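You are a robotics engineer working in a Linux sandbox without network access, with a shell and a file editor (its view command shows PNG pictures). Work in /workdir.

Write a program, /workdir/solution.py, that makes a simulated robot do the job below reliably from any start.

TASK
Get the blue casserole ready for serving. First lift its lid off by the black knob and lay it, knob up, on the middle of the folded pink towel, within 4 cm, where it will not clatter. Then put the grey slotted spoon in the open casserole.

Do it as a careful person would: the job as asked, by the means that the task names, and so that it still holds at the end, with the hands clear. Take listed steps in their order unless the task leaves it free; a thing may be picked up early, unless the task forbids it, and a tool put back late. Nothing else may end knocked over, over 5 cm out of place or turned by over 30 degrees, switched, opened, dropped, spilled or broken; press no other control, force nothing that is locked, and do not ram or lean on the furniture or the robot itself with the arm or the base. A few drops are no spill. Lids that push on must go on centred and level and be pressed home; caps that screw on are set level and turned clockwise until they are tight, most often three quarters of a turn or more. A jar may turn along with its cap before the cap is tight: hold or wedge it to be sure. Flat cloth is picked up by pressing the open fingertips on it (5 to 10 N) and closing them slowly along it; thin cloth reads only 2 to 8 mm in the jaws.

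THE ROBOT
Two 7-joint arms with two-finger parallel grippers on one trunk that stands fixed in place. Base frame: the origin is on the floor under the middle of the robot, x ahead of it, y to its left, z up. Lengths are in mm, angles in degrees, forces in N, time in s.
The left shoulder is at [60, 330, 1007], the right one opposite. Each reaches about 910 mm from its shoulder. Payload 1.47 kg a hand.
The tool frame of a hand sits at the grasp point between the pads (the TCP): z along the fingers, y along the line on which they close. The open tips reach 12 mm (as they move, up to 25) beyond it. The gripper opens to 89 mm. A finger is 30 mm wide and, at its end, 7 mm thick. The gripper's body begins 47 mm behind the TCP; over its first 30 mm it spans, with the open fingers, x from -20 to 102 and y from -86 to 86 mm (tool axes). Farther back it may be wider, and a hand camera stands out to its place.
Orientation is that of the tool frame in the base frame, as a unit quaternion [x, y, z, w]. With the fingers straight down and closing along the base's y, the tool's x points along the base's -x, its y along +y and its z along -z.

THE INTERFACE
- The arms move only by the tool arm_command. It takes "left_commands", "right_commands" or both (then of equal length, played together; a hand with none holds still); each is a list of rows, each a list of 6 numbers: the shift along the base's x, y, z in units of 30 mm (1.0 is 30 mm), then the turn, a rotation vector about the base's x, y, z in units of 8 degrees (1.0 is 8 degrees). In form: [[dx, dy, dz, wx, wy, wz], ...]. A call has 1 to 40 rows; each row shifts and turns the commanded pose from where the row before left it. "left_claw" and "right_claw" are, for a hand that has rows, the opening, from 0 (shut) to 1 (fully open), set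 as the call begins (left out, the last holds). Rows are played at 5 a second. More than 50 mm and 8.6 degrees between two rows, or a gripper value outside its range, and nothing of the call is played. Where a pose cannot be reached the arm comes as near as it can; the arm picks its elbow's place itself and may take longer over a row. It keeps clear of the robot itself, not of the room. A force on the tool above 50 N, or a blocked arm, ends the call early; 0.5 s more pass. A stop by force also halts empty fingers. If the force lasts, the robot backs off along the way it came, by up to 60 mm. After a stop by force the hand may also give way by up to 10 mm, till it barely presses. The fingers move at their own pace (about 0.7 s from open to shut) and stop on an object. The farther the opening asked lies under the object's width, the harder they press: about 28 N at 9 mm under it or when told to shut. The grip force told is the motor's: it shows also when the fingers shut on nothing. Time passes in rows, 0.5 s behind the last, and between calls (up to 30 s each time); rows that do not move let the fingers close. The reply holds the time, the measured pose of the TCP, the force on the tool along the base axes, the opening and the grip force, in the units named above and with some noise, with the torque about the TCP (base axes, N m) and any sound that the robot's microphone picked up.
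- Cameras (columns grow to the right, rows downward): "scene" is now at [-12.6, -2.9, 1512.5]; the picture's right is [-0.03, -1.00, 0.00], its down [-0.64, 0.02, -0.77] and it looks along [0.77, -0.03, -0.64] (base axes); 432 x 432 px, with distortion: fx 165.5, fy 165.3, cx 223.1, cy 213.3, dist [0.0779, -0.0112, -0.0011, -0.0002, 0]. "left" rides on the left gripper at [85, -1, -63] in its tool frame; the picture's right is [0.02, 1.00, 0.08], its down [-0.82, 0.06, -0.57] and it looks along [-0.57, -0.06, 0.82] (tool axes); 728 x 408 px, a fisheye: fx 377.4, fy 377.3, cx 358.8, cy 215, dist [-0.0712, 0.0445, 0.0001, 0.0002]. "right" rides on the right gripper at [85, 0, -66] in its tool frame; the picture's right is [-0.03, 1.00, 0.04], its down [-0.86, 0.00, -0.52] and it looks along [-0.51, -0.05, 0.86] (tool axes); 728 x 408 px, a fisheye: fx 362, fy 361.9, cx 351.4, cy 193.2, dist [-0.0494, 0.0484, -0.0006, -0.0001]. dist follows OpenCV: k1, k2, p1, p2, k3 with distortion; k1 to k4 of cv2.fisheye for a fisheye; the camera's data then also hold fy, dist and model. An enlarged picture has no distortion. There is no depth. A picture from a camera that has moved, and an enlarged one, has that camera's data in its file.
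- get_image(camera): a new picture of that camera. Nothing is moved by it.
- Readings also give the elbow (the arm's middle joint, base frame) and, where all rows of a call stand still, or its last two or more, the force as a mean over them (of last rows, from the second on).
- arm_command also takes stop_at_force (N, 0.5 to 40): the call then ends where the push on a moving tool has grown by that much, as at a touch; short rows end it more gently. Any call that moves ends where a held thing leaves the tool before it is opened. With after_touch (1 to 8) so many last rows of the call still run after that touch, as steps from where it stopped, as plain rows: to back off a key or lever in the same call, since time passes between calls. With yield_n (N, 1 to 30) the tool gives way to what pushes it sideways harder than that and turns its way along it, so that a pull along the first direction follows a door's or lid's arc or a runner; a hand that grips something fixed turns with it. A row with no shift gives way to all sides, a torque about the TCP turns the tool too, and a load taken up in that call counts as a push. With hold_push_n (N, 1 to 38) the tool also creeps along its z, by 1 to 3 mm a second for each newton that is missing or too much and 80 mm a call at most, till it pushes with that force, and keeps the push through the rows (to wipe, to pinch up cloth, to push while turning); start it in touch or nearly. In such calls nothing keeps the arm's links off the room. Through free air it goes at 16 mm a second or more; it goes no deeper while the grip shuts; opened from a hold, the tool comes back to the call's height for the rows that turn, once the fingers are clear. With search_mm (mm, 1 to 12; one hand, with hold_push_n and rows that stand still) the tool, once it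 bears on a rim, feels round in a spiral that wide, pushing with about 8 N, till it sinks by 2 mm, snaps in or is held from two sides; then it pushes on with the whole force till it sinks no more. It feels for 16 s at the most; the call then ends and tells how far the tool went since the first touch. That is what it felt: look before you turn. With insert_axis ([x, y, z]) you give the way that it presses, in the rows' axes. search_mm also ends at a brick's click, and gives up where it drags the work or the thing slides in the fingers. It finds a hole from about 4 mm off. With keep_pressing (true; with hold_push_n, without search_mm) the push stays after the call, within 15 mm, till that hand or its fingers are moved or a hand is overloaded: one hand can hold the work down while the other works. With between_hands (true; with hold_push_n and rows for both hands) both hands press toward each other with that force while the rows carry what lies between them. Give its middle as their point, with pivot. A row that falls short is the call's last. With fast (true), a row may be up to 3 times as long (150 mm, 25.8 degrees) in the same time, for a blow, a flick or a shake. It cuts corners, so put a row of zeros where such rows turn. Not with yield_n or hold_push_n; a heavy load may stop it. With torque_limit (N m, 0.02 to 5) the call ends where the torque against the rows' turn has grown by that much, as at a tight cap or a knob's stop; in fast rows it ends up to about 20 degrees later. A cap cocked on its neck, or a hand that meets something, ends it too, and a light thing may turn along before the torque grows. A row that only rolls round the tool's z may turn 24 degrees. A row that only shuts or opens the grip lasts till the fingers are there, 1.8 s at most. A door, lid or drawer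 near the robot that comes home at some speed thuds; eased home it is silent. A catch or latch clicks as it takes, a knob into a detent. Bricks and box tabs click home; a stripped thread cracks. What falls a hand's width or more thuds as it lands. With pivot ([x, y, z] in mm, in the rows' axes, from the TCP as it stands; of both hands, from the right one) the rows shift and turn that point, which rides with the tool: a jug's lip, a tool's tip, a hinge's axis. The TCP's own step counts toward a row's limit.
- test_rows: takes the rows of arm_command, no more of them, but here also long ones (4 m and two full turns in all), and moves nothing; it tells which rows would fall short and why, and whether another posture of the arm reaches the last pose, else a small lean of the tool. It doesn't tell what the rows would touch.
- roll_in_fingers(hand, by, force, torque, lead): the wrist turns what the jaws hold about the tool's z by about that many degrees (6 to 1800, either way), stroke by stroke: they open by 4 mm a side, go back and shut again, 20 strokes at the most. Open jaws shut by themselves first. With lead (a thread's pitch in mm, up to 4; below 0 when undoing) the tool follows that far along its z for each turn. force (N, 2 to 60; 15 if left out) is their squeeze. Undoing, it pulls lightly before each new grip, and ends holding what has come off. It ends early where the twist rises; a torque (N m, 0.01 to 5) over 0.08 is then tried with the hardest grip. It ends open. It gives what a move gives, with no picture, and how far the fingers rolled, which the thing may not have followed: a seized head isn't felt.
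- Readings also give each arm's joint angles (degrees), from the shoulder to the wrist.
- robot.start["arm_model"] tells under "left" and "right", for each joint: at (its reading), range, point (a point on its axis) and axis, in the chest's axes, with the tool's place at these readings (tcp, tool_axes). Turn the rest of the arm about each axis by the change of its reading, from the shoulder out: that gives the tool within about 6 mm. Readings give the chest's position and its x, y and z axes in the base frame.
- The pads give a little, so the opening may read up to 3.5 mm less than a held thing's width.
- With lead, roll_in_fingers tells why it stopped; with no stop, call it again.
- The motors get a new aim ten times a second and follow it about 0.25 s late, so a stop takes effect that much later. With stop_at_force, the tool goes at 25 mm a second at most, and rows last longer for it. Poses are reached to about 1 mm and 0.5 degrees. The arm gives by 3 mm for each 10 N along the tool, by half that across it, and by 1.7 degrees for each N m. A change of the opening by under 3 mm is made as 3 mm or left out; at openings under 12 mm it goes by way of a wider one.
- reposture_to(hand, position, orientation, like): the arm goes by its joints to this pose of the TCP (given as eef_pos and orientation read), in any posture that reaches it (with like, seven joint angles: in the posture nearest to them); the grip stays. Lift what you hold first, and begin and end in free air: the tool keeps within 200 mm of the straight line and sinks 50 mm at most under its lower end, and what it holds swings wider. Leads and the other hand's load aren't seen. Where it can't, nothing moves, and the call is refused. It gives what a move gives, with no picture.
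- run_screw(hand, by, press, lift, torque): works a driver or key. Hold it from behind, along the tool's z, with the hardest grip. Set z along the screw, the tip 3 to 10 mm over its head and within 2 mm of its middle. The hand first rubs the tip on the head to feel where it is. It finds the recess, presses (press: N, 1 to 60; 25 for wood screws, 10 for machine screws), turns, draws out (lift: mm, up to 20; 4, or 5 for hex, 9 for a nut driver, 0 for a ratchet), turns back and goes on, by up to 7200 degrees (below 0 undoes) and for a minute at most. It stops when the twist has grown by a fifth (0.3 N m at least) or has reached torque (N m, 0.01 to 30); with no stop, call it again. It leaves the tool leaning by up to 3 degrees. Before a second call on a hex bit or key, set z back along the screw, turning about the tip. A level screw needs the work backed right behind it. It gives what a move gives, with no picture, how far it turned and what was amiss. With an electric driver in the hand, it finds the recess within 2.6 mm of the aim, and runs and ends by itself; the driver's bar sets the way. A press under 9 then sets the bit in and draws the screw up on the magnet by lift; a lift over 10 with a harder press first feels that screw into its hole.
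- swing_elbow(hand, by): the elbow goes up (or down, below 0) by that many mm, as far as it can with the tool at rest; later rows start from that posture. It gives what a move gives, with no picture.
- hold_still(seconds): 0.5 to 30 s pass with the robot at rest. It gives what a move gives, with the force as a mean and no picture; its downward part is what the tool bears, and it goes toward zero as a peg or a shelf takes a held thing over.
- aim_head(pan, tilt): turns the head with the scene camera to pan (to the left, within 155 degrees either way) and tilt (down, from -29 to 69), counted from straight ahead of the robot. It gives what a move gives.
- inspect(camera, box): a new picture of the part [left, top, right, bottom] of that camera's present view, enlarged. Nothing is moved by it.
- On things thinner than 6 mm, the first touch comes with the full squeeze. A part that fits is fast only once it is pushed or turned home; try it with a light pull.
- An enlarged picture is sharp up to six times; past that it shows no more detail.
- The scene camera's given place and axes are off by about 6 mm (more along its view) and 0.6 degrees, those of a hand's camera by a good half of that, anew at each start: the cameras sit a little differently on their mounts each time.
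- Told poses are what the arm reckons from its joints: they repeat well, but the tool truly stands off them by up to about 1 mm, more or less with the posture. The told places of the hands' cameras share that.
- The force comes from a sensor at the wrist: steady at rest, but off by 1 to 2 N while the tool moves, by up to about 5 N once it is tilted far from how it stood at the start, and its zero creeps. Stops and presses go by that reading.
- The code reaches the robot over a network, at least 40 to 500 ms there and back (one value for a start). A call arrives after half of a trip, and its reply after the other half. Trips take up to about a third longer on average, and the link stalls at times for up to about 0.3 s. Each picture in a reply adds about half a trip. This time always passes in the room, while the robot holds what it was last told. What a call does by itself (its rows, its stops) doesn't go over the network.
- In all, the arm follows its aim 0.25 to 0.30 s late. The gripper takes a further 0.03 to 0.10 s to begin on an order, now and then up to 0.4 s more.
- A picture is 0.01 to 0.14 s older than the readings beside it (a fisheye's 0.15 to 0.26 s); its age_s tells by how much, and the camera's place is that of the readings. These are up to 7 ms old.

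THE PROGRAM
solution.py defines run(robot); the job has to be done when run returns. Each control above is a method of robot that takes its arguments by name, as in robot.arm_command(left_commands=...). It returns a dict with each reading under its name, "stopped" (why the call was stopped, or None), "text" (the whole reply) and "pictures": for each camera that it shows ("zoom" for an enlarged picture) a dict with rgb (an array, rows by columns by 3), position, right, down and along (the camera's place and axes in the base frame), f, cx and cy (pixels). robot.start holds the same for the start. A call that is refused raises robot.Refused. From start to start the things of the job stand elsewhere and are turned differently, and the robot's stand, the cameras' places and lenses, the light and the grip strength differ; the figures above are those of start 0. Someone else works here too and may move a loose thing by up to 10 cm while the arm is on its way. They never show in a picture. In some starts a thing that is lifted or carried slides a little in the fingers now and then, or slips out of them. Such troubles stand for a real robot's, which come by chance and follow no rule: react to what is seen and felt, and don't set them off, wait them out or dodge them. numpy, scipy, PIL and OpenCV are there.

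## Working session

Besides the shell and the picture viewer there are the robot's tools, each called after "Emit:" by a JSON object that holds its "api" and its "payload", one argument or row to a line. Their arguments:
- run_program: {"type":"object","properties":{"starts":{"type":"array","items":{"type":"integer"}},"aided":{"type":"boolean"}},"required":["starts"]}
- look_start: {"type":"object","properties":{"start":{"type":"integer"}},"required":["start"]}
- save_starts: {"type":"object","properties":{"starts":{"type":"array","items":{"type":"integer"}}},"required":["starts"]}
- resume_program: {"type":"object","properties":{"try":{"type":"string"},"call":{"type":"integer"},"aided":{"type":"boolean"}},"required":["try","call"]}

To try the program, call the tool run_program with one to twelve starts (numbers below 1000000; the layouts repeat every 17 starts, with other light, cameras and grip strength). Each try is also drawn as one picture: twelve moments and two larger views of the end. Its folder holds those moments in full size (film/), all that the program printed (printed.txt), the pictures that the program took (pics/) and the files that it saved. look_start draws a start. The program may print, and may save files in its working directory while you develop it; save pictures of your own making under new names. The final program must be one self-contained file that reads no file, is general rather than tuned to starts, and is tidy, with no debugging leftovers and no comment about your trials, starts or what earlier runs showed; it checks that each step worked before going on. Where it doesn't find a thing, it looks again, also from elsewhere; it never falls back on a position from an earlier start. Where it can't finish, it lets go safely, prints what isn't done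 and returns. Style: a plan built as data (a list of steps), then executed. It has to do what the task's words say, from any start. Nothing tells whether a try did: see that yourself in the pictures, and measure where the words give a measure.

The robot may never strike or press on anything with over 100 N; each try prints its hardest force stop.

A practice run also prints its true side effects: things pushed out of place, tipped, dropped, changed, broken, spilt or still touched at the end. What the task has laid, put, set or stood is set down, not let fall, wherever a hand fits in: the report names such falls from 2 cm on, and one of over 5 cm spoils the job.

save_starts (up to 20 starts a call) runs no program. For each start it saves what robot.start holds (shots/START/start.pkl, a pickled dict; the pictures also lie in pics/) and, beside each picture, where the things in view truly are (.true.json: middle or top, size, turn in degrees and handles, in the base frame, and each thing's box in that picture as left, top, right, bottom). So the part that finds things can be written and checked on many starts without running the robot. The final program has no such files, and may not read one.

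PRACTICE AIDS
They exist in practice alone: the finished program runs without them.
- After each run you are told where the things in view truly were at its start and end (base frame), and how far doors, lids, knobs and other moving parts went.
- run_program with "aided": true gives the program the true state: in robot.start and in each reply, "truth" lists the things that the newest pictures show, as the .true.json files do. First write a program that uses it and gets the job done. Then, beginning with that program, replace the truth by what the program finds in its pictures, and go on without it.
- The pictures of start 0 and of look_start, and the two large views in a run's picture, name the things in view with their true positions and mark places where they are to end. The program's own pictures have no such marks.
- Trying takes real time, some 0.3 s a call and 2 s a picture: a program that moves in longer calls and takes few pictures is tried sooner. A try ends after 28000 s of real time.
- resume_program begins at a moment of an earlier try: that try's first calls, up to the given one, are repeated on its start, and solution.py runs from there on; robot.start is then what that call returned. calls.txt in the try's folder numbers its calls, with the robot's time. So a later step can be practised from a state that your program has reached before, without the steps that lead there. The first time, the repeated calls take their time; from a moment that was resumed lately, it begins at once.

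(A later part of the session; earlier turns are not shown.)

Emit:
{"api": "run_program", "payload": {
  "starts": [170,171,172,173,174,176,179,180,181,183,185,186],
  "aided": true
}}

```text
start 170: the program ran to its end; ended at 127 s after 76 calls; force stops 0; side effects: none; picture: runs/015_start170/film.png
truly, at the start (base frame, mm): casserole lid middle [631.0, -4.0, 986.0], turned -163.0 degrees; folded hand towel middle [667.0, -314.0, 885.0], turned 179.0 degrees; slotted spoon middle [616.0, 260.0, 870.0], turned -164.0 degrees; casserole middle [631.0, -4.0, 912.0], turned -163.0 degrees; pad coffee maker lid latch middle [555.0, 519.0, 1107.0], slid to 0.0 (shut 0.0, open 20.0); pad coffee maker brew button middle [561.0, 515.0, 1077.0], slid to -0.0 (shut 0.0, open 3.0)
truly, at the end (base frame, mm): casserole lid middle [662.0, -313.0, 942.0], turned 169.0 degrees; folded hand towel middle [667.0, -314.0, 885.0], turned 179.0 degrees; slotted spoon middle [662.0, -22.0, 935.0], turned 149.0 degrees; casserole middle [631.0, -4.0, 912.0], turned -163.0 degrees; pad coffee maker lid latch middle [555.0, 519.0, 1107.0], slid to 0.0 (shut 0.0, open 20.0); pad coffee maker brew button middle [561.0, 515.0, 1077.0], slid to -0.0 (shut 0.0, open 3.0); pad coffee maker lid middle [625.0, 569.0, 1116.0], turned to -0.0 degrees (shut 0.0, open 100.0); water tank middle [652.0, 443.0, 963.0], turned 179.0 degrees; spray bottle trigger middle [780.0, -471.0, 1084.0], turned to -0.0 degrees (shut 0.0, open 20.0); pad coffee maker middle [658.0, 521.0, 984.0], turned -91.0 degrees; coffee pad middle [519.0, 457.0, 863.0], turned 179.0 degrees; coffee jug middle [599.0, 567.0, 940.0], turned -91.0 degrees; coffee pad middle [520.0, 535.0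, 863.0], turned 179.0 degrees; spray bottle middle [773.0, -507.0, 994.0], turned -101.0 degrees; coffee pad middle [521.0, 613.0, 863.0], turned 179.0 degrees
truly, parts that move: pad coffee maker lid latch slides from 0 (shut) to 20 (open) mm: 0 at the start, 0 to 0 on the way, 0 at the end; pad coffee maker brew button slides from 0 (shut) to 3 (open) mm: -0 at the start, -0 to -0 on the way, -0 at the end; pad coffee maker lid turns from 0 (shut) to 100 (open) degrees: -0 at the start, -0 to -0 on the way, -0 at the end; warming plate switch slides from 0 (shut) to 20 (open) mm: 0 at the start, 0 to 0 on the way, 0 at the end; spray bottle trigger turns from 0 (shut) to 20 (open) degrees: -0 at the start, -0 to -0 on the way, -0 at the end; hand vacuum power button slides from 0 (shut) to 2 (open) mm: -0 at the start, -0 to -0 on the way, -0 at the end
Done: the lid lies on the towel and the spoon is in the casserole.

start 171: the program ran to its end; ended at 138 s after 76 calls; force stops 0; side effects: none; picture: runs/015_start171/film.png
truly, at the start (base frame, mm): casserole lid middle [627.0, 28.0, 988.0], turned -8.0 degrees; folded hand towel middle [661.0, -276.0, 880.0], turned -177.0 degrees; slotted spoon middle [575.0, 244.0, 865.0], turned 18.0 degrees; casserole middle [627.0, 28.0, 909.0], turned -8.0 degrees; pad coffee maker lid latch middle [487.0, 546.0, 1101.0], slid to 0.0 (shut 0.0, open 20.0); pad coffee maker brew button middle [493.0, 543.0, 1071.0], slid to -0.0 (shut 0.0, open 3.0)
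truly, at the end (base frame, mm): casserole lid middle [661.0, -279.0, 939.0], turned -35.0 degrees; folded hand towel middle [661.0, -276.0, 880.0], turned -177.0 degrees; slotted spoon middle [589.0, 26.0, 934.0], turned 0.0 degrees; casserole middle [627.0, 28.0, 909.0], turned -8.0 degrees; pad coffee maker lid latch middle [487.0, 546.0, 1101.0], slid to 0.0 (shut 0.0, open 20.0); pad coffee maker brew button middle [493.0, 543.0, 1071.0], slid to -0.0 (shut 0.0, open 3.0); pad coffee maker lid middle [553.0, 601.0, 1111.0], turned to -0.0 degrees (shut 0.0, open 100.0); water tank middle [589.0, 478.0, 957.0], turned -177.0 degrees; pad coffee maker middle [590.0, 556.0, 978.0], turned -87.0 degrees; warming plate switch middle [515.0, 492.0, 883.0], slid to 0.0 (shut 0.0, open 20.0); coffee pad middle [452.0, 471.0, 857.0], turned -170.0 degrees; coffee jug middle [528.0, 598.0, 935.0], turned -87.0 degrees; spray bottle trigger middle [890.0, -473.0, 1079.0], turned to -0.0 degrees (shut 0.0, open 20.0); coffee pad middle [451.0, 560.0, 857.0], turned -177.0 degrees; spray bottle middle [855.0, -485.0, 988.0], turned -161.0 degrees; coffee pad middle [449.0, 658.0, 857.0], turned -157.0 degrees
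truly, parts that move: pad coffee maker lid latch slides from 0 (shut) to 20 (open) mm: 0 at the start, 0 to 0 on the way, 0 at the end; pad coffee maker brew button slides from 0 (shut) to 3 (open) mm: -0 at the start, -0 to -0 on the way, -0 at the end; pad coffee maker lid turns from 0 (shut) to 100 (open) degrees: -0 at the start, -0 to -0 on the way, -0 at the end; warming plate switch slides from 0 (shut) to 20 (open) mm: 0 at the start, 0 to 0 on the way, 0 at the end; spray bottle trigger turns from 0 (shut) to 20 (open) degrees: -0 at the start, -0 to -0 on the way, -0 at the end
Done: the lid lies on the towel and the spoon is in the casserole.

start 172: the program ran to its end; ended at 312 s after 169 calls; force stops 0; side effects: none; picture: runs/015_start172/film.png
truly, at the start (base frame, mm): casserole lid middle [784.0, 65.0, 995.0], turned 92.0 degrees; folded hand towel middle [659.0, -240.0, 889.0], turned 90.0 degrees; slotted spoon middle [589.0, 282.0, 874.0], turned 172.0 degrees; casserole middle [784.0, 65.0, 917.0], turned 92.0 degrees; pad coffee maker lid latch middle [496.0, 556.0, 1110.0], slid to 0.0 (shut 0.0, open 20.0)
truly, at the end (base frame, mm): casserole lid middle [660.0, -241.0, 947.0], turned 72.0 degrees; folded hand towel middle [659.0, -240.0, 889.0], turned 90.0 degrees; slotted spoon middle [589.0, 282.0, 874.0], turned 172.0 degrees; casserole middle [784.0, 65.0, 917.0], turned 92.0 degrees; pad coffee maker lid latch middle [496.0, 556.0, 1110.0], slid to 0.0 (shut 0.0, open 20.0); pad coffee maker brew button middle [502.0, 553.0, 1081.0], slid to -0.0 (shut 0.0, open 3.0); water tank middle [598.0, 488.0, 967.0], turned -177.0 degrees; pad coffee maker lid middle [562.0, 611.0, 1120.0], turned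 to -0.0 degrees (shut 0.0, open 100.0); spray bottle trigger middle [838.0, -454.0, 1088.0], turned to -0.0 degrees (shut 0.0, open 20.0); pad coffee maker middle [598.0, 566.0, 988.0], turned -87.0 degrees; warming plate switch middle [524.0, 501.0, 892.0], slid to 0.0 (shut 0.0, open 20.0); coffee pad middle [466.0, 461.0, 867.0], turned 177.0 degrees; coffee jug middle [536.0, 607.0, 944.0], turned -87.0 degrees; spray bottle middle [855.0, -486.0, 997.0], turned -62.0 degrees; coffee pad middle [459.0, 570.0, 867.0], turned -177.0 degrees; donated book middle [777.0, 361.0, 1546.0], turned -87.0 degrees
truly, parts that move: pad coffee maker lid latch slides from 0 (shut) to 20 (open) mm: 0 at the start, 0 to 0 on the way, 0 at the end; pad coffee maker brew button slides from 0 (shut) to 3 (open) mm: -0 at the start, -0 to -0 on the way, -0 at the end; pad coffee maker lid turns from 0 (shut) to 100 (open) degrees: -0 at the start, -0 to -0 on the way, -0 at the end; warming plate switch slides from 0 (shut) to 20 (open) mm: 0 at the start, 0 to 0 on the way, 0 at the end; spray bottle trigger turns from 0 (shut) to 20 (open) degrees: -0 at the start, -0 to -0 on the way, -0 at the end
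Setback while trying to lay the lid on the middle of the towel: the knob isn't under the hand
Setback while trying to put the spoon in the casserole: the spoon isn't under the hand
Setback while trying to put the spoon in the casserole: the spoon isn't under the hand
Setback while trying to put the spoon in the casserole: the spoon isn't under the hand
Setback while trying to put the spoon in the casserole: the spoon isn't under the hand
Setback while trying to put the spoon in the casserole: the spoon isn't under the hand
Setback while trying to put the spoon in the casserole: the spoon isn't under the hand
Setback while trying to put the spoon in the casserole: the spoon isn't under the hand
Setback while trying to put the spoon in the casserole: the spoon isn't under the hand
Setback while trying to put the spoon in the casserole: the spoon isn't under the hand
Setback while trying to put the spoon in the casserole: the spoon isn't under the hand
Setback while trying to put the spoon in the casserole: the spoon isn't under the hand
Setback while trying to put the spoon in the casserole: the spoon isn't under the hand
Not done: put the spoon in the casserole; see that the lid is still on the towel; take the hands clear

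start 173: the program ran to its end; ended at 129 s after 80 calls; force stops 0; side effects: none; picture: runs/015_start173/film.png
truly, at the start (base frame, mm): casserole lid middle [634.0, 54.0, 992.0], turned 101.0 degrees; folded hand towel middle [652.0, -279.0, 883.0], turned -95.0 degrees; slotted spoon middle [741.0, 281.0, 868.0], turned -19.0 degrees; casserole middle [634.0, 54.0, 912.0], turned 101.0 degrees
truly, at the end (base frame, mm): casserole lid middle [652.0, -275.0, 942.0], turned 72.0 degrees; folded hand towel middle [651.0, -279.0, 883.0], turned -95.0 degrees; slotted spoon middle [599.0, 71.0, 937.0], turned -21.0 degrees; casserole middle [634.0, 54.0, 912.0], turned 101.0 degrees; pad coffee maker lid latch middle [552.0, 561.0, 1104.0], slid to 0.0 (shut 0.0, open 20.0); pad coffee maker brew button middle [558.0, 557.0, 1074.0], slid to -0.0 (shut 0.0, open 3.0); pad coffee maker lid middle [621.0, 611.0, 1114.0], turned to -0.0 degrees (shut 0.0, open 100.0); water tank middle [650.0, 486.0, 960.0], turned 180.0 degrees; warming plate switch middle [577.0, 504.0, 886.0], slid to 0.0 (shut 0.0, open 20.0); pad coffee maker middle [655.0, 564.0, 981.0], turned -90.0 degrees; coffee pad middle [517.0, 498.0, 860.0], turned 180.0 degrees; coffee jug middle [596.0, 609.0, 938.0], turned -90.0 degrees; spray bottle trigger middle [887.0, -462.0, 1082.0], turned to -0.0 degrees (shut 0.0, open 20.0); coffee pad middle [517.0, 576.0, 860.0], turned 180.0 degrees; spray bottle middle [861.0, -488.0, 991.0], turned -135.0 degrees; coffee pad middle [517.0, 654.0, 860.0], turned 180.0 degrees
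truly, parts that move: pad coffee maker lid latch slides from 0 (shut) to 20 (open) mm: 0 at the start, 0 to 0 on the way, 0 at the end; pad coffee maker brew button slides from 0 (shut) to 3 (open) mm: -0 at the start, -0 to -0 on the way, -0 at the end; pad coffee maker lid turns from 0 (shut) to 100 (open) degrees: -0 at the start, -0 to -0 on the way, -0 at the end; warming plate switch slides from 0 (shut) to 20 (open) mm: 0 at the start, 0 to 0 on the way, 0 at the end; spray bottle trigger turns from 0 (shut) to 20 (open) degrees: -0 at the start, -0 to -0 on the way, -0 at the end; hand vacuum power button slides from 0 (shut) to 2 (open) mm: -0 at the start, -0 to -0 on the way, -0 at the end
Done: the lid lies on the towel and the spoon is in the casserole.

start 174: the program ran to its end; ended at 337 s after 182 calls; force stops 1, the hardest at 50 N; side effects: none; picture: runs/015_start174/film.png
truly, at the start (base frame, mm): casserole lid middle [710.0, 21.0, 1002.0], turned 2.0 degrees; folded hand towel middle [637.0, -240.0, 894.0], turned 177.0 degrees; slotted spoon middle [608.0, 215.0, 879.0], turned 2.0 degrees; casserole middle [710.0, 21.0, 923.0], turned 2.0 degrees
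truly, at the end (base frame, mm): casserole lid middle [634.0, -238.0, 953.0], turned -18.0 degrees; folded hand towel middle [637.0, -240.0, 894.0], turned 177.0 degrees; slotted spoon middle [674.0, 36.0, 948.0], turned -19.0 degrees; casserole middle [709.0, 21.0, 923.0], turned 2.0 degrees; pad coffee maker lid latch middle [484.0, 547.0, 1115.0], slid to 0.0 (shut 0.0, open 20.0); pad coffee maker brew button middle [490.0, 544.0, 1085.0], slid to -0.0 (shut 0.0, open 3.0); pad coffee maker lid middle [550.0, 602.0, 1125.0], turned to -0.0 degrees (shut 0.0, open 100.0); water tank middle [587.0, 479.0, 971.0], turned -176.0 degrees; pad coffee maker middle [587.0, 557.0, 992.0], turned -86.0 degrees; warming plate switch middle [513.0, 492.0, 897.0], slid to 0.0 (shut 0.0, open 20.0); spray bottle trigger middle [831.0, -491.0, 1093.0], turned to -0.0 degrees (shut 0.0, open 20.0); coffee jug middle [525.0, 598.0, 949.0], turned -86.0 degrees; coffee pad middle [453.0, 482.0, 871.0], turned -176.0 degrees; spray bottle middle [798.0, -506.0, 1002.0], turned -156.0 degrees; coffee pad middle [448.0, 560.0, 871.0], turned -176.0 degrees; coffee pad middle [443.0, 638.0, 871.0], turned -176.0 degrees
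truly, parts that move: pad coffee maker lid latch slides from 0 (shut) to 20 (open) mm: 0 at the start, 0 to 0 on the way, 0 at the end; pad coffee maker brew button slides from 0 (shut) to 3 (open) mm: -0 at the start, -0 to -0 on the way, -0 at the end; pad coffee maker lid turns from 0 (shut) to 100 (open) degrees: -0 at the start, -0 to -0 on the way, -0 at the end; warming plate switch slides from 0 (shut) to 20 (open) mm: 0 at the start, 0 to 0 on the way, 0 at the end; spray bottle trigger turns from 0 (shut) to 20 (open) degrees: -0 at the start, -0 to -0 on the way, -0 at the end; hand vacuum power button slides from 0 (shut) to 2 (open) mm: -0 at the start, -0 to -0 on the way, -0 at the end
Setback while trying to put the spoon in the casserole: the spoon isn't under the hand
Setback while trying to put the spoon in the casserole: the spoon isn't under the hand
Setback while trying to put the spoon in the casserole: the spoon isn't under the hand
Setback while trying to put the spoon in the casserole: the spoon isn't under the hand
Setback while trying to put the spoon in the casserole: the spoon has slipped out of the fingers
Setback while trying to put the spoon in the casserole: the spoon isn't under the hand
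Setback while trying to put the spoon in the casserole: the spoon has slipped out of the fingers
Setback while trying to put the spoon in the casserole: the spoon isn't under the hand
Setback while trying to put the spoon in the casserole: the spoon has slipped out of the fingers
Done: the lid lies on the towel and the spoon is in the casserole.

start 176: the program ran to its end; ended at 130 s after 76 calls; force stops 0; side effects: none; picture: runs/015_start176/film.png
truly, at the start (base frame, mm): casserole lid middle [762.0, -32.0, 999.0], turned 0.0 degrees; folded hand towel middle [723.0, -294.0, 891.0], turned -12.0 degrees; slotted spoon middle [759.0, 212.0, 876.0], turned 6.0 degrees; casserole middle [762.0, -32.0, 920.0], turned 0.0 degrees
truly, at the end (base frame, mm): casserole lid middle [725.0, -292.0, 950.0], turned -20.0 degrees; folded hand towel middle [723.0, -294.0, 891.0], turned -12.0 degrees; slotted spoon middle [725.0, -19.0, 945.0], turned -18.0 degrees; casserole middle [762.0, -32.0, 920.0], turned 0.0 degrees; pad coffee maker brew button middle [610.0, 508.0, 1082.0], slid to -0.0 (shut 0.0, open 3.0); pad coffee maker lid middle [674.0, 562.0, 1122.0], turned to -0.0 degrees (shut 0.0, open 100.0); water tank middle [701.0, 436.0, 968.0], turned 179.0 degrees; warming plate switch middle [628.0, 455.0, 894.0], slid to 0.0 (shut 0.0, open 20.0); coffee pad middle [568.0, 450.0, 868.0], turned 179.0 degrees; pad coffee maker middle [707.0, 514.0, 989.0], turned -91.0 degrees; coffee jug middle [648.0, 560.0, 946.0], turned -91.0 degrees; coffee pad middle [569.0, 528.0, 868.0], turned 179.0 degrees; spray bottle trigger middle [853.0, -531.0, 1090.0], turned to -0.0 degrees (shut 0.0, open 20.0); coffee pad middle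 [570.0, 606.0, 868.0], turned 179.0 degrees; spray bottle middle [818.0, -542.0, 999.0], turned -163.0 degrees
truly, parts that move: pad coffee maker lid latch slides from 0 (shut) to 20 (open) mm: 0 at the start, 0 to 0 on the way, 0 at the end; pad coffee maker brew button slides from 0 (shut) to 3 (open) mm: -0 at the start, -0 to -0 on the way, -0 at the end; pad coffee maker lid turns from 0 (shut) to 100 (open) degrees: -0 at the start, -0 to -0 on the way, -0 at the end; warming plate switch slides from 0 (shut) to 20 (open) mm: 0 at the start, 0 to 0 on the way, 0 at the end; spray bottle trigger turns from 0 (shut) to 20 (open) degrees: -0 at the start, -0 to -0 on the way, -0 at the end; hand vacuum power button slides from 0 (shut) to 2 (open) mm: -0 at the start, -0 to -0 on the way, -0 at the end
Done: the lid lies on the towel and the spoon is in the casserole.

start 179: the program ran to its end; ended at 136 s after 77 calls; force stops 0; side effects: none; picture: runs/015_start179/film.png
truly, at the start (base frame, mm): casserole lid middle [734.0, 6.0, 984.0], turned 170.0 degrees; folded hand towel middle [665.0, -336.0, 878.0], turned -82.0 degrees; slotted spoon middle [602.0, 325.0, 863.0], turned -22.0 degrees; casserole middle [734.0, 6.0, 907.0], turned 170.0 degrees
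truly, at the end (base frame, mm): casserole lid middle [665.0, -338.0, 936.0], turned 143.0 degrees; folded hand towel middle [665.0, -336.0, 878.0], turned -82.0 degrees; slotted spoon middle [756.0, -25.0, 931.0], turned 130.0 degrees; casserole middle [734.0, 6.0, 907.0], turned 170.0 degrees; pad coffee maker lid latch middle [524.0, 542.0, 1099.0], slid to 0.0 (shut 0.0, open 20.0); pad coffee maker brew button middle [530.0, 539.0, 1070.0], slid to -0.0 (shut 0.0, open 3.0); pad coffee maker lid middle [590.0, 596.0, 1109.0], turned to -0.0 degrees (shut 0.0, open 100.0); water tank middle [625.0, 473.0, 956.0], turned -177.0 degrees; warming plate switch middle [551.0, 487.0, 881.0], slid to 0.0 (shut 0.0, open 20.0); pad coffee maker middle [626.0, 551.0, 977.0], turned -87.0 degrees; coffee pad middle [491.0, 478.0, 856.0], turned -177.0 degrees; coffee jug middle [565.0, 593.0, 933.0], turned -87.0 degrees; spray bottle trigger middle [918.0, -443.0, 1077.0], turned to -0.0 degrees (shut 0.0, open 20.0); coffee pad middle [488.0, 556.0, 856.0], turned -177.0 degrees; spray bottle middle [922.0, -480.0, 986.0], turned -83.0 degrees; coffee pad middle [484.0, 670.0, 856.0], turned 164.0 degrees
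truly, parts that move: pad coffee maker lid latch slides from 0 (shut) to 20 (open) mm: 0 at the start, 0 to 0 on the way, 0 at the end; pad coffee maker brew button slides from 0 (shut) to 3 (open) mm: -0 at the start, -0 to -0 on the way, -0 at the end; pad coffee maker lid turns from 0 (shut) to 100 (open) degrees: -0 at the start, -0 to -0 on the way, -0 at the end; warming plate switch slides from 0 (shut) to 20 (open) mm: 0 at the start, 0 to 0 on the way, 0 at the end; spray bottle trigger turns from 0 (shut) to 20 (open) degrees: -0 at the start, -0 to -0 on the way, -0 at the end
Done: the lid lies on the towel and the spoon is in the casserole.

start 180: the program ran to its end; ended at 143 s after 85 calls; force stops 0; side effects: none; picture: runs/015_start180/film.png
truly, at the start (base frame, mm): casserole lid middle [613.0, 32.0, 998.0], turned -11.0 degrees; folded hand towel middle [672.0, -277.0, 890.0], turned -178.0 degrees; slotted spoon middle [675.0, 240.0, 875.0], turned -163.0 degrees; casserole middle [613.0, 32.0, 919.0], turned -11.0 degrees; pad coffee maker lid latch middle [522.0, 550.0, 1111.0], slid to 0.0 (shut 0.0, open 20.0); pad coffee maker brew button middle [528.0, 547.0, 1081.0], slid to -0.0 (shut 0.0, open 3.0)
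truly, at the end (base frame, mm): casserole lid middle [667.0, -276.0, 948.0], turned -39.0 degrees; folded hand towel middle [672.0, -277.0, 890.0], turned -178.0 degrees; slotted spoon middle [652.0, 35.0, 944.0], turned 180.0 degrees; casserole middle [613.0, 32.0, 919.0], turned -11.0 degrees; pad coffee maker lid latch middle [522.0, 550.0, 1111.0], slid to 0.0 (shut 0.0, open 20.0); pad coffee maker brew button middle [528.0, 547.0, 1081.0], slid to -0.0 (shut 0.0, open 3.0); pad coffee maker lid middle [589.0, 603.0, 1121.0], turned to -0.0 degrees (shut 0.0, open 100.0); water tank middle [622.0, 479.0, 967.0], turned -178.0 degrees; warming plate switch middle [548.0, 494.0, 893.0], slid to 0.0 (shut 0.0, open 20.0); pad coffee maker middle [624.0, 557.0, 988.0], turned -88.0 degrees; coffee pad middle [493.0, 464.0, 867.0], turned 162.0 degrees; coffee jug middle [564.0, 600.0, 945.0], turned -88.0 degrees; coffee pad middle [486.0, 565.0, 867.0], turned -178.0 degrees; spray bottle trigger middle [926.0, -450.0, 1088.0], turned to -0.0 degrees (shut 0.0, open 20.0); spray bottle middle [890.0, -454.0, 998.0], turned -173.0 degrees; coffee pad middle [484.0, 643.0, 867.0], turned -178.0 degrees
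truly, parts that move: pad coffee maker lid latch slides from 0 (shut) to 20 (open) mm: 0 at the start, 0 to 0 on the way, 0 at the end; pad coffee maker brew button slides from 0 (shut) to 3 (open) mm: -0 at the start, -0 to -0 on the way, -0 at the end; pad coffee maker lid turns from 0 (shut) to 100 (open) degrees: -0 at the start, -0 to -0 on the way, -0 at the end; warming plate switch slides from 0 (shut) to 20 (open) mm: 0 at the start, 0 to 0 on the way, 0 at the end; spray bottle trigger turns from 0 (shut) to 20 (open) degrees: -0 at the start, -0 to -0 on the way, -0 at the end
Setback while trying to put the spoon in the casserole: the spoon isn't under the hand
Done: the lid lies on the towel and the spoon is in the casserole.

start 181: the program ran to its end; ended at 138 s after 74 calls; force stops 0; side effects: none; picture: runs/015_start181/film.png
truly, at the start (base frame, mm): casserole lid middle [714.0, 148.0, 985.0], turned 6.0 degrees; folded hand towel middle [710.0, -210.0, 877.0], turned -175.0 degrees; slotted spoon middle [718.0, 336.0, 862.0], turned -5.0 degrees; casserole middle [714.0, 148.0, 906.0], turned 6.0 degrees
truly, at the end (base frame, mm): casserole lid middle [710.0, -214.0, 936.0], turned -20.0 degrees; folded hand towel middle [710.0, -210.0, 877.0], turned -175.0 degrees; slotted spoon middle [676.0, 154.0, 931.0], turned -10.0 degrees; casserole middle [714.0, 148.0, 906.0], turned 6.0 degrees; pad coffee maker lid latch middle [509.0, 606.0, 1098.0], slid to 0.0 (shut 0.0, open 20.0); pad coffee maker brew button middle [515.0, 603.0, 1068.0], slid to -0.0 (shut 0.0, open 3.0); pad coffee maker lid middle [573.0, 663.0, 1108.0], turned to -0.0 degrees (shut 0.0, open 100.0); water tank middle [613.0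, 541.0, 954.0], turned -175.0 degrees; warming plate switch middle [539.0, 552.0, 880.0], slid to 0.0 (shut 0.0, open 20.0); pad coffee maker middle [611.0, 619.0, 975.0], turned -85.0 degrees; coffee pad middle [479.0, 541.0, 854.0], turned -175.0 degrees; coffee jug middle [548.0, 658.0, 932.0], turned -85.0 degrees; coffee pad middle [472.0, 618.0, 854.0], turned -175.0 degrees; spray bottle trigger middle [931.0, -405.0, 1076.0], turned to -0.0 degrees (shut 0.0, open 20.0); coffee pad middle [465.0, 696.0, 854.0], turned -175.0 degrees; spray bottle middle [898.0, -419.0, 985.0], turned -157.0 degrees
truly, parts that move: pad coffee maker lid latch slides from 0 (shut) to 20 (open) mm: 0 at the start, 0 to 0 on the way, 0 at the end; pad coffee maker brew button slides from 0 (shut) to 3 (open) mm: -0 at the start, -0 to -0 on the way, -0 at the end; pad coffee maker lid turns from 0 (shut) to 100 (open) degrees: -0 at the start, -0 to -0 on the way, -0 at the end; warming plate switch slides from 0 (shut) to 20 (open) mm: 0 at the start, 0 to 0 on the way, 0 at the end; spray bottle trigger turns from 0 (shut) to 20 (open) degrees: -0 at the start, -0 to -0 on the way, -0 at the end
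Done: the lid lies on the towel and the spoon is in the casserole.

start 183: the program ran to its end; ended at 149 s after 89 calls; force stops 0; side effects: none; picture: runs/015_start183/film.png
truly, at the start (base frame, mm): casserole lid middle [746.0, -1.0, 996.0], turned -159.0 degrees; folded hand towel middle [674.0, -298.0, 892.0], turned 179.0 degrees; slotted spoon middle [653.0, 323.0, 877.0], turned -20.0 degrees; casserole middle [746.0, -1.0, 919.0], turned -159.0 degrees
truly, at the end (base frame, mm): casserole lid middle [671.0, -308.0, 950.0], turned 178.0 degrees; folded hand towel middle [673.0, -298.0, 892.0], turned 179.0 degrees; slotted spoon middle [713.0, 16.0, 944.0], turned -18.0 degrees; casserole middle [746.0, -1.0, 919.0], turned -159.0 degrees; pad coffee maker lid latch middle [568.0, 536.0, 1113.0], slid to 0.0 (shut 0.0, open 20.0); pad coffee maker brew button middle [573.0, 532.0, 1083.0], slid to -0.0 (shut 0.0, open 3.0); pad coffee maker lid middle [638.0, 585.0, 1123.0], turned to -0.0 degrees (shut 0.0, open 100.0); water tank middle [664.0, 459.0, 969.0], turned 179.0 degrees; warming plate switch middle [591.0, 479.0, 895.0], slid to 0.0 (shut 0.0, open 20.0); spray bottle trigger middle [858.0, -447.0, 1091.0], turned to -0.0 degrees (shut 0.0, open 20.0); coffee pad middle [533.0, 454.0, 869.0], turned 133.0 degrees; pad coffee maker middle [670.0, 537.0, 990.0], turned -91.0 degrees; coffee jug middle [612.0, 584.0, 947.0], turned -91.0 degrees; spray bottle middle [822.0, -448.0, 1000.0], turned -178.0 degrees; coffee pad middle [533.0, 552.0, 869.0], turned 179.0 degrees; coffee pad middle [534.0, 630.0, 869.0], turned 179.0 degrees
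truly, parts that move: pad coffee maker lid latch slides from 0 (shut) to 20 (open) mm: 0 at the start, 0 to 0 on the way, 0 at the end; pad coffee maker brew button slides from 0 (shut) to 3 (open) mm: -0 at the start, -0 to -0 on the way, -0 at the end; pad coffee maker lid turns from 0 (shut) to 100 (open) degrees: -0 at the start, -0 to -0 on the way, -0 at the end; warming plate switch slides from 0 (shut) to 20 (open) mm: 0 at the start, 0 to 0 on the way, 0 at the end; spray bottle trigger turns from 0 (shut) to 20 (open) degrees: -0 at the start, -0 to -0 on the way, -0 at the end; hand vacuum power button slides from 0 (shut) to 2 (open) mm: -0 at the start, -0 to -0 on the way, -0 at the end
Setback while trying to put the spoon in the casserole: the fingers stand 0 mm apart instead of 25
Done: the lid lies on the towel and the spoon is in the casserole.

start 185: the program ran to its end; ended at 176 s after 85 calls; force stops 0; side effects: none; picture: runs/015_start185/film.png
truly, at the start (base frame, mm): casserole lid middle [723.0, 59.0, 1003.0], turned 164.0 degrees; folded hand towel middle [729.0, -239.0, 895.0], turned -174.0 degrees; slotted spoon middle [664.0, 301.0, 880.0], turned 19.0 degrees; casserole middle [723.0, 59.0, 924.0], turned 164.0 degrees; pad coffee maker lid latch middle [518.0, 575.0, 1117.0], slid to 0.0 (shut 0.0, open 20.0); pad coffee maker brew button middle [524.0, 572.0, 1087.0], slid to -0.0 (shut 0.0, open 3.0)
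truly, at the end (base frame, mm): casserole lid middle [725.0, -241.0, 954.0], turned 142.0 degrees; folded hand towel middle [729.0, -239.0, 895.0], turned -174.0 degrees; slotted spoon middle [685.0, 53.0, 949.0], turned 10.0 degrees; casserole middle [723.0, 59.0, 924.0], turned 164.0 degrees; pad coffee maker lid latch middle [518.0, 575.0, 1117.0], slid to 0.0 (shut 0.0, open 20.0); pad coffee maker brew button middle [524.0, 572.0, 1087.0], slid to -0.0 (shut 0.0, open 3.0); pad coffee maker lid middle [582.0, 632.0, 1126.0], turned to -0.0 degrees (shut 0.0, open 100.0); water tank middle [623.0, 511.0, 973.0], turned -174.0 degrees; coffee pad middle [488.0, 460.0, 873.0], turned 155.0 degrees; pad coffee maker middle [620.0, 589.0, 994.0], turned -84.0 degrees; spray bottle trigger middle [915.0, -410.0, 1094.0], turned to -0.0 degrees (shut 0.0, open 20.0); coffee jug middle [556.0, 627.0, 950.0], turned -84.0 degrees; coffee pad middle [481.0, 586.0, 873.0], turned -174.0 degrees; spray bottle middle [916.0, -447.0, 1004.0], turned -89.0 degrees; coffee pad middle [465.0, 681.0, 873.0], turned -178.0 degrees
truly, parts that move: pad coffee maker lid latch slides from 0 (shut) to 20 (open) mm: 0 at the start, 0 to 0 on the way, 0 at the end; pad coffee maker brew button slides from 0 (shut) to 3 (open) mm: -0 at the start, -0 to -0 on the way, -0 at the end; pad coffee maker lid turns from 0 (shut) to 100 (open) degrees: -0 at the start, -0 to -0 on the way, -0 at the end; warming plate switch slides from 0 (shut) to 20 (open) mm: 0 at the start, 0 to 0 on the way, 0 at the end; spray bottle trigger turns from 0 (shut) to 20 (open) degrees: -0 at the start, -0 to -0 on the way, -0 at the end
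Setback while trying to put the spoon in the casserole: the spoon isn't under the hand
Done: the lid lies on the towel and the spoon is in the casserole.

start 186: the program ran to its end; ended at 141 s after 76 calls; force stops 0; side effects: none; picture: runs/015_start186/film.png
truly, at the start (base frame, mm): casserole lid middle [551.0, 586.0, 1000.0], turned -132.0 degrees; folded hand towel middle [696.0, 319.0, 892.0], turned -133.0 degrees; slotted spoon middle [420.0, 714.0, 877.0], turned -128.0 degrees; casserole middle [551.0, 586.0, 921.0], turned -132.0 degrees
truly, at the end (base frame, mm): casserole lid middle [697.0, 315.0, 951.0], turned -161.0 degrees; folded hand towel middle [696.0, 319.0, 892.0], turned -133.0 degrees; slotted spoon middle [538.0, 622.0, 946.0], turned -69.0 degrees; casserole middle [551.0, 586.0, 921.0], turned -132.0 degrees; water tank middle [125.0, 817.0, 970.0], turned -133.0 degrees; donated book middle [482.0, 728.0, 1550.0], turned -43.0 degrees; pad coffee maker lid latch middle [4.0, 796.0, 1113.0], slid to 0.0 (shut 0.0, open 20.0); pad coffee maker brew button middle [10.0, 798.0, 1084.0], slid to -0.0 (shut 0.0, open 3.0); donated book middle [467.0, 748.0, 1564.0], turned -43.0 degrees; donated book middle [434.0, 783.0, 1562.0], turned -43.0 degrees; donated book middle [451.0, 771.0, 1563.0], turned -43.0 degrees; donated book middle [502.0, 717.0, 1561.0], turned -43.0 degrees; donated book middle [398.0, 815.0, 1556.0], turned -43.0 degrees; donated book middle [420.0, 799.0, 1564.0], turned -43.0 degrees; donated book middle [342.0, 848.0, 1549.0], turned -43.0 degrees; donated book middle [524.0, 704.0, 1564.0], turned -43.0 degrees
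truly, parts that move: spray bottle trigger turns from 0 (shut) to 20 (open) degrees: -0 at the start, -0 to -0 on the way, -0 at the end; warming plate switch slides from 0 (shut) to 20 (open) mm: 0 at the start, 0 to 0 on the way, 0 at the end; pad coffee maker brew button slides from 0 (shut) to 3 (open) mm: -0 at the start, -0 to -0 on the way, -0 at the end; pad coffee maker lid latch slides from 0 (shut) to 20 (open) mm: 0 at the start, 0 to 0 on the way, 0 at the end; pad coffee maker lid turns from 0 (shut) to 100 (open) degrees: -0 at the start, -0 to -0 on the way, -0 at the end
Done: the lid lies on the towel and the spoon is in the casserole.
```

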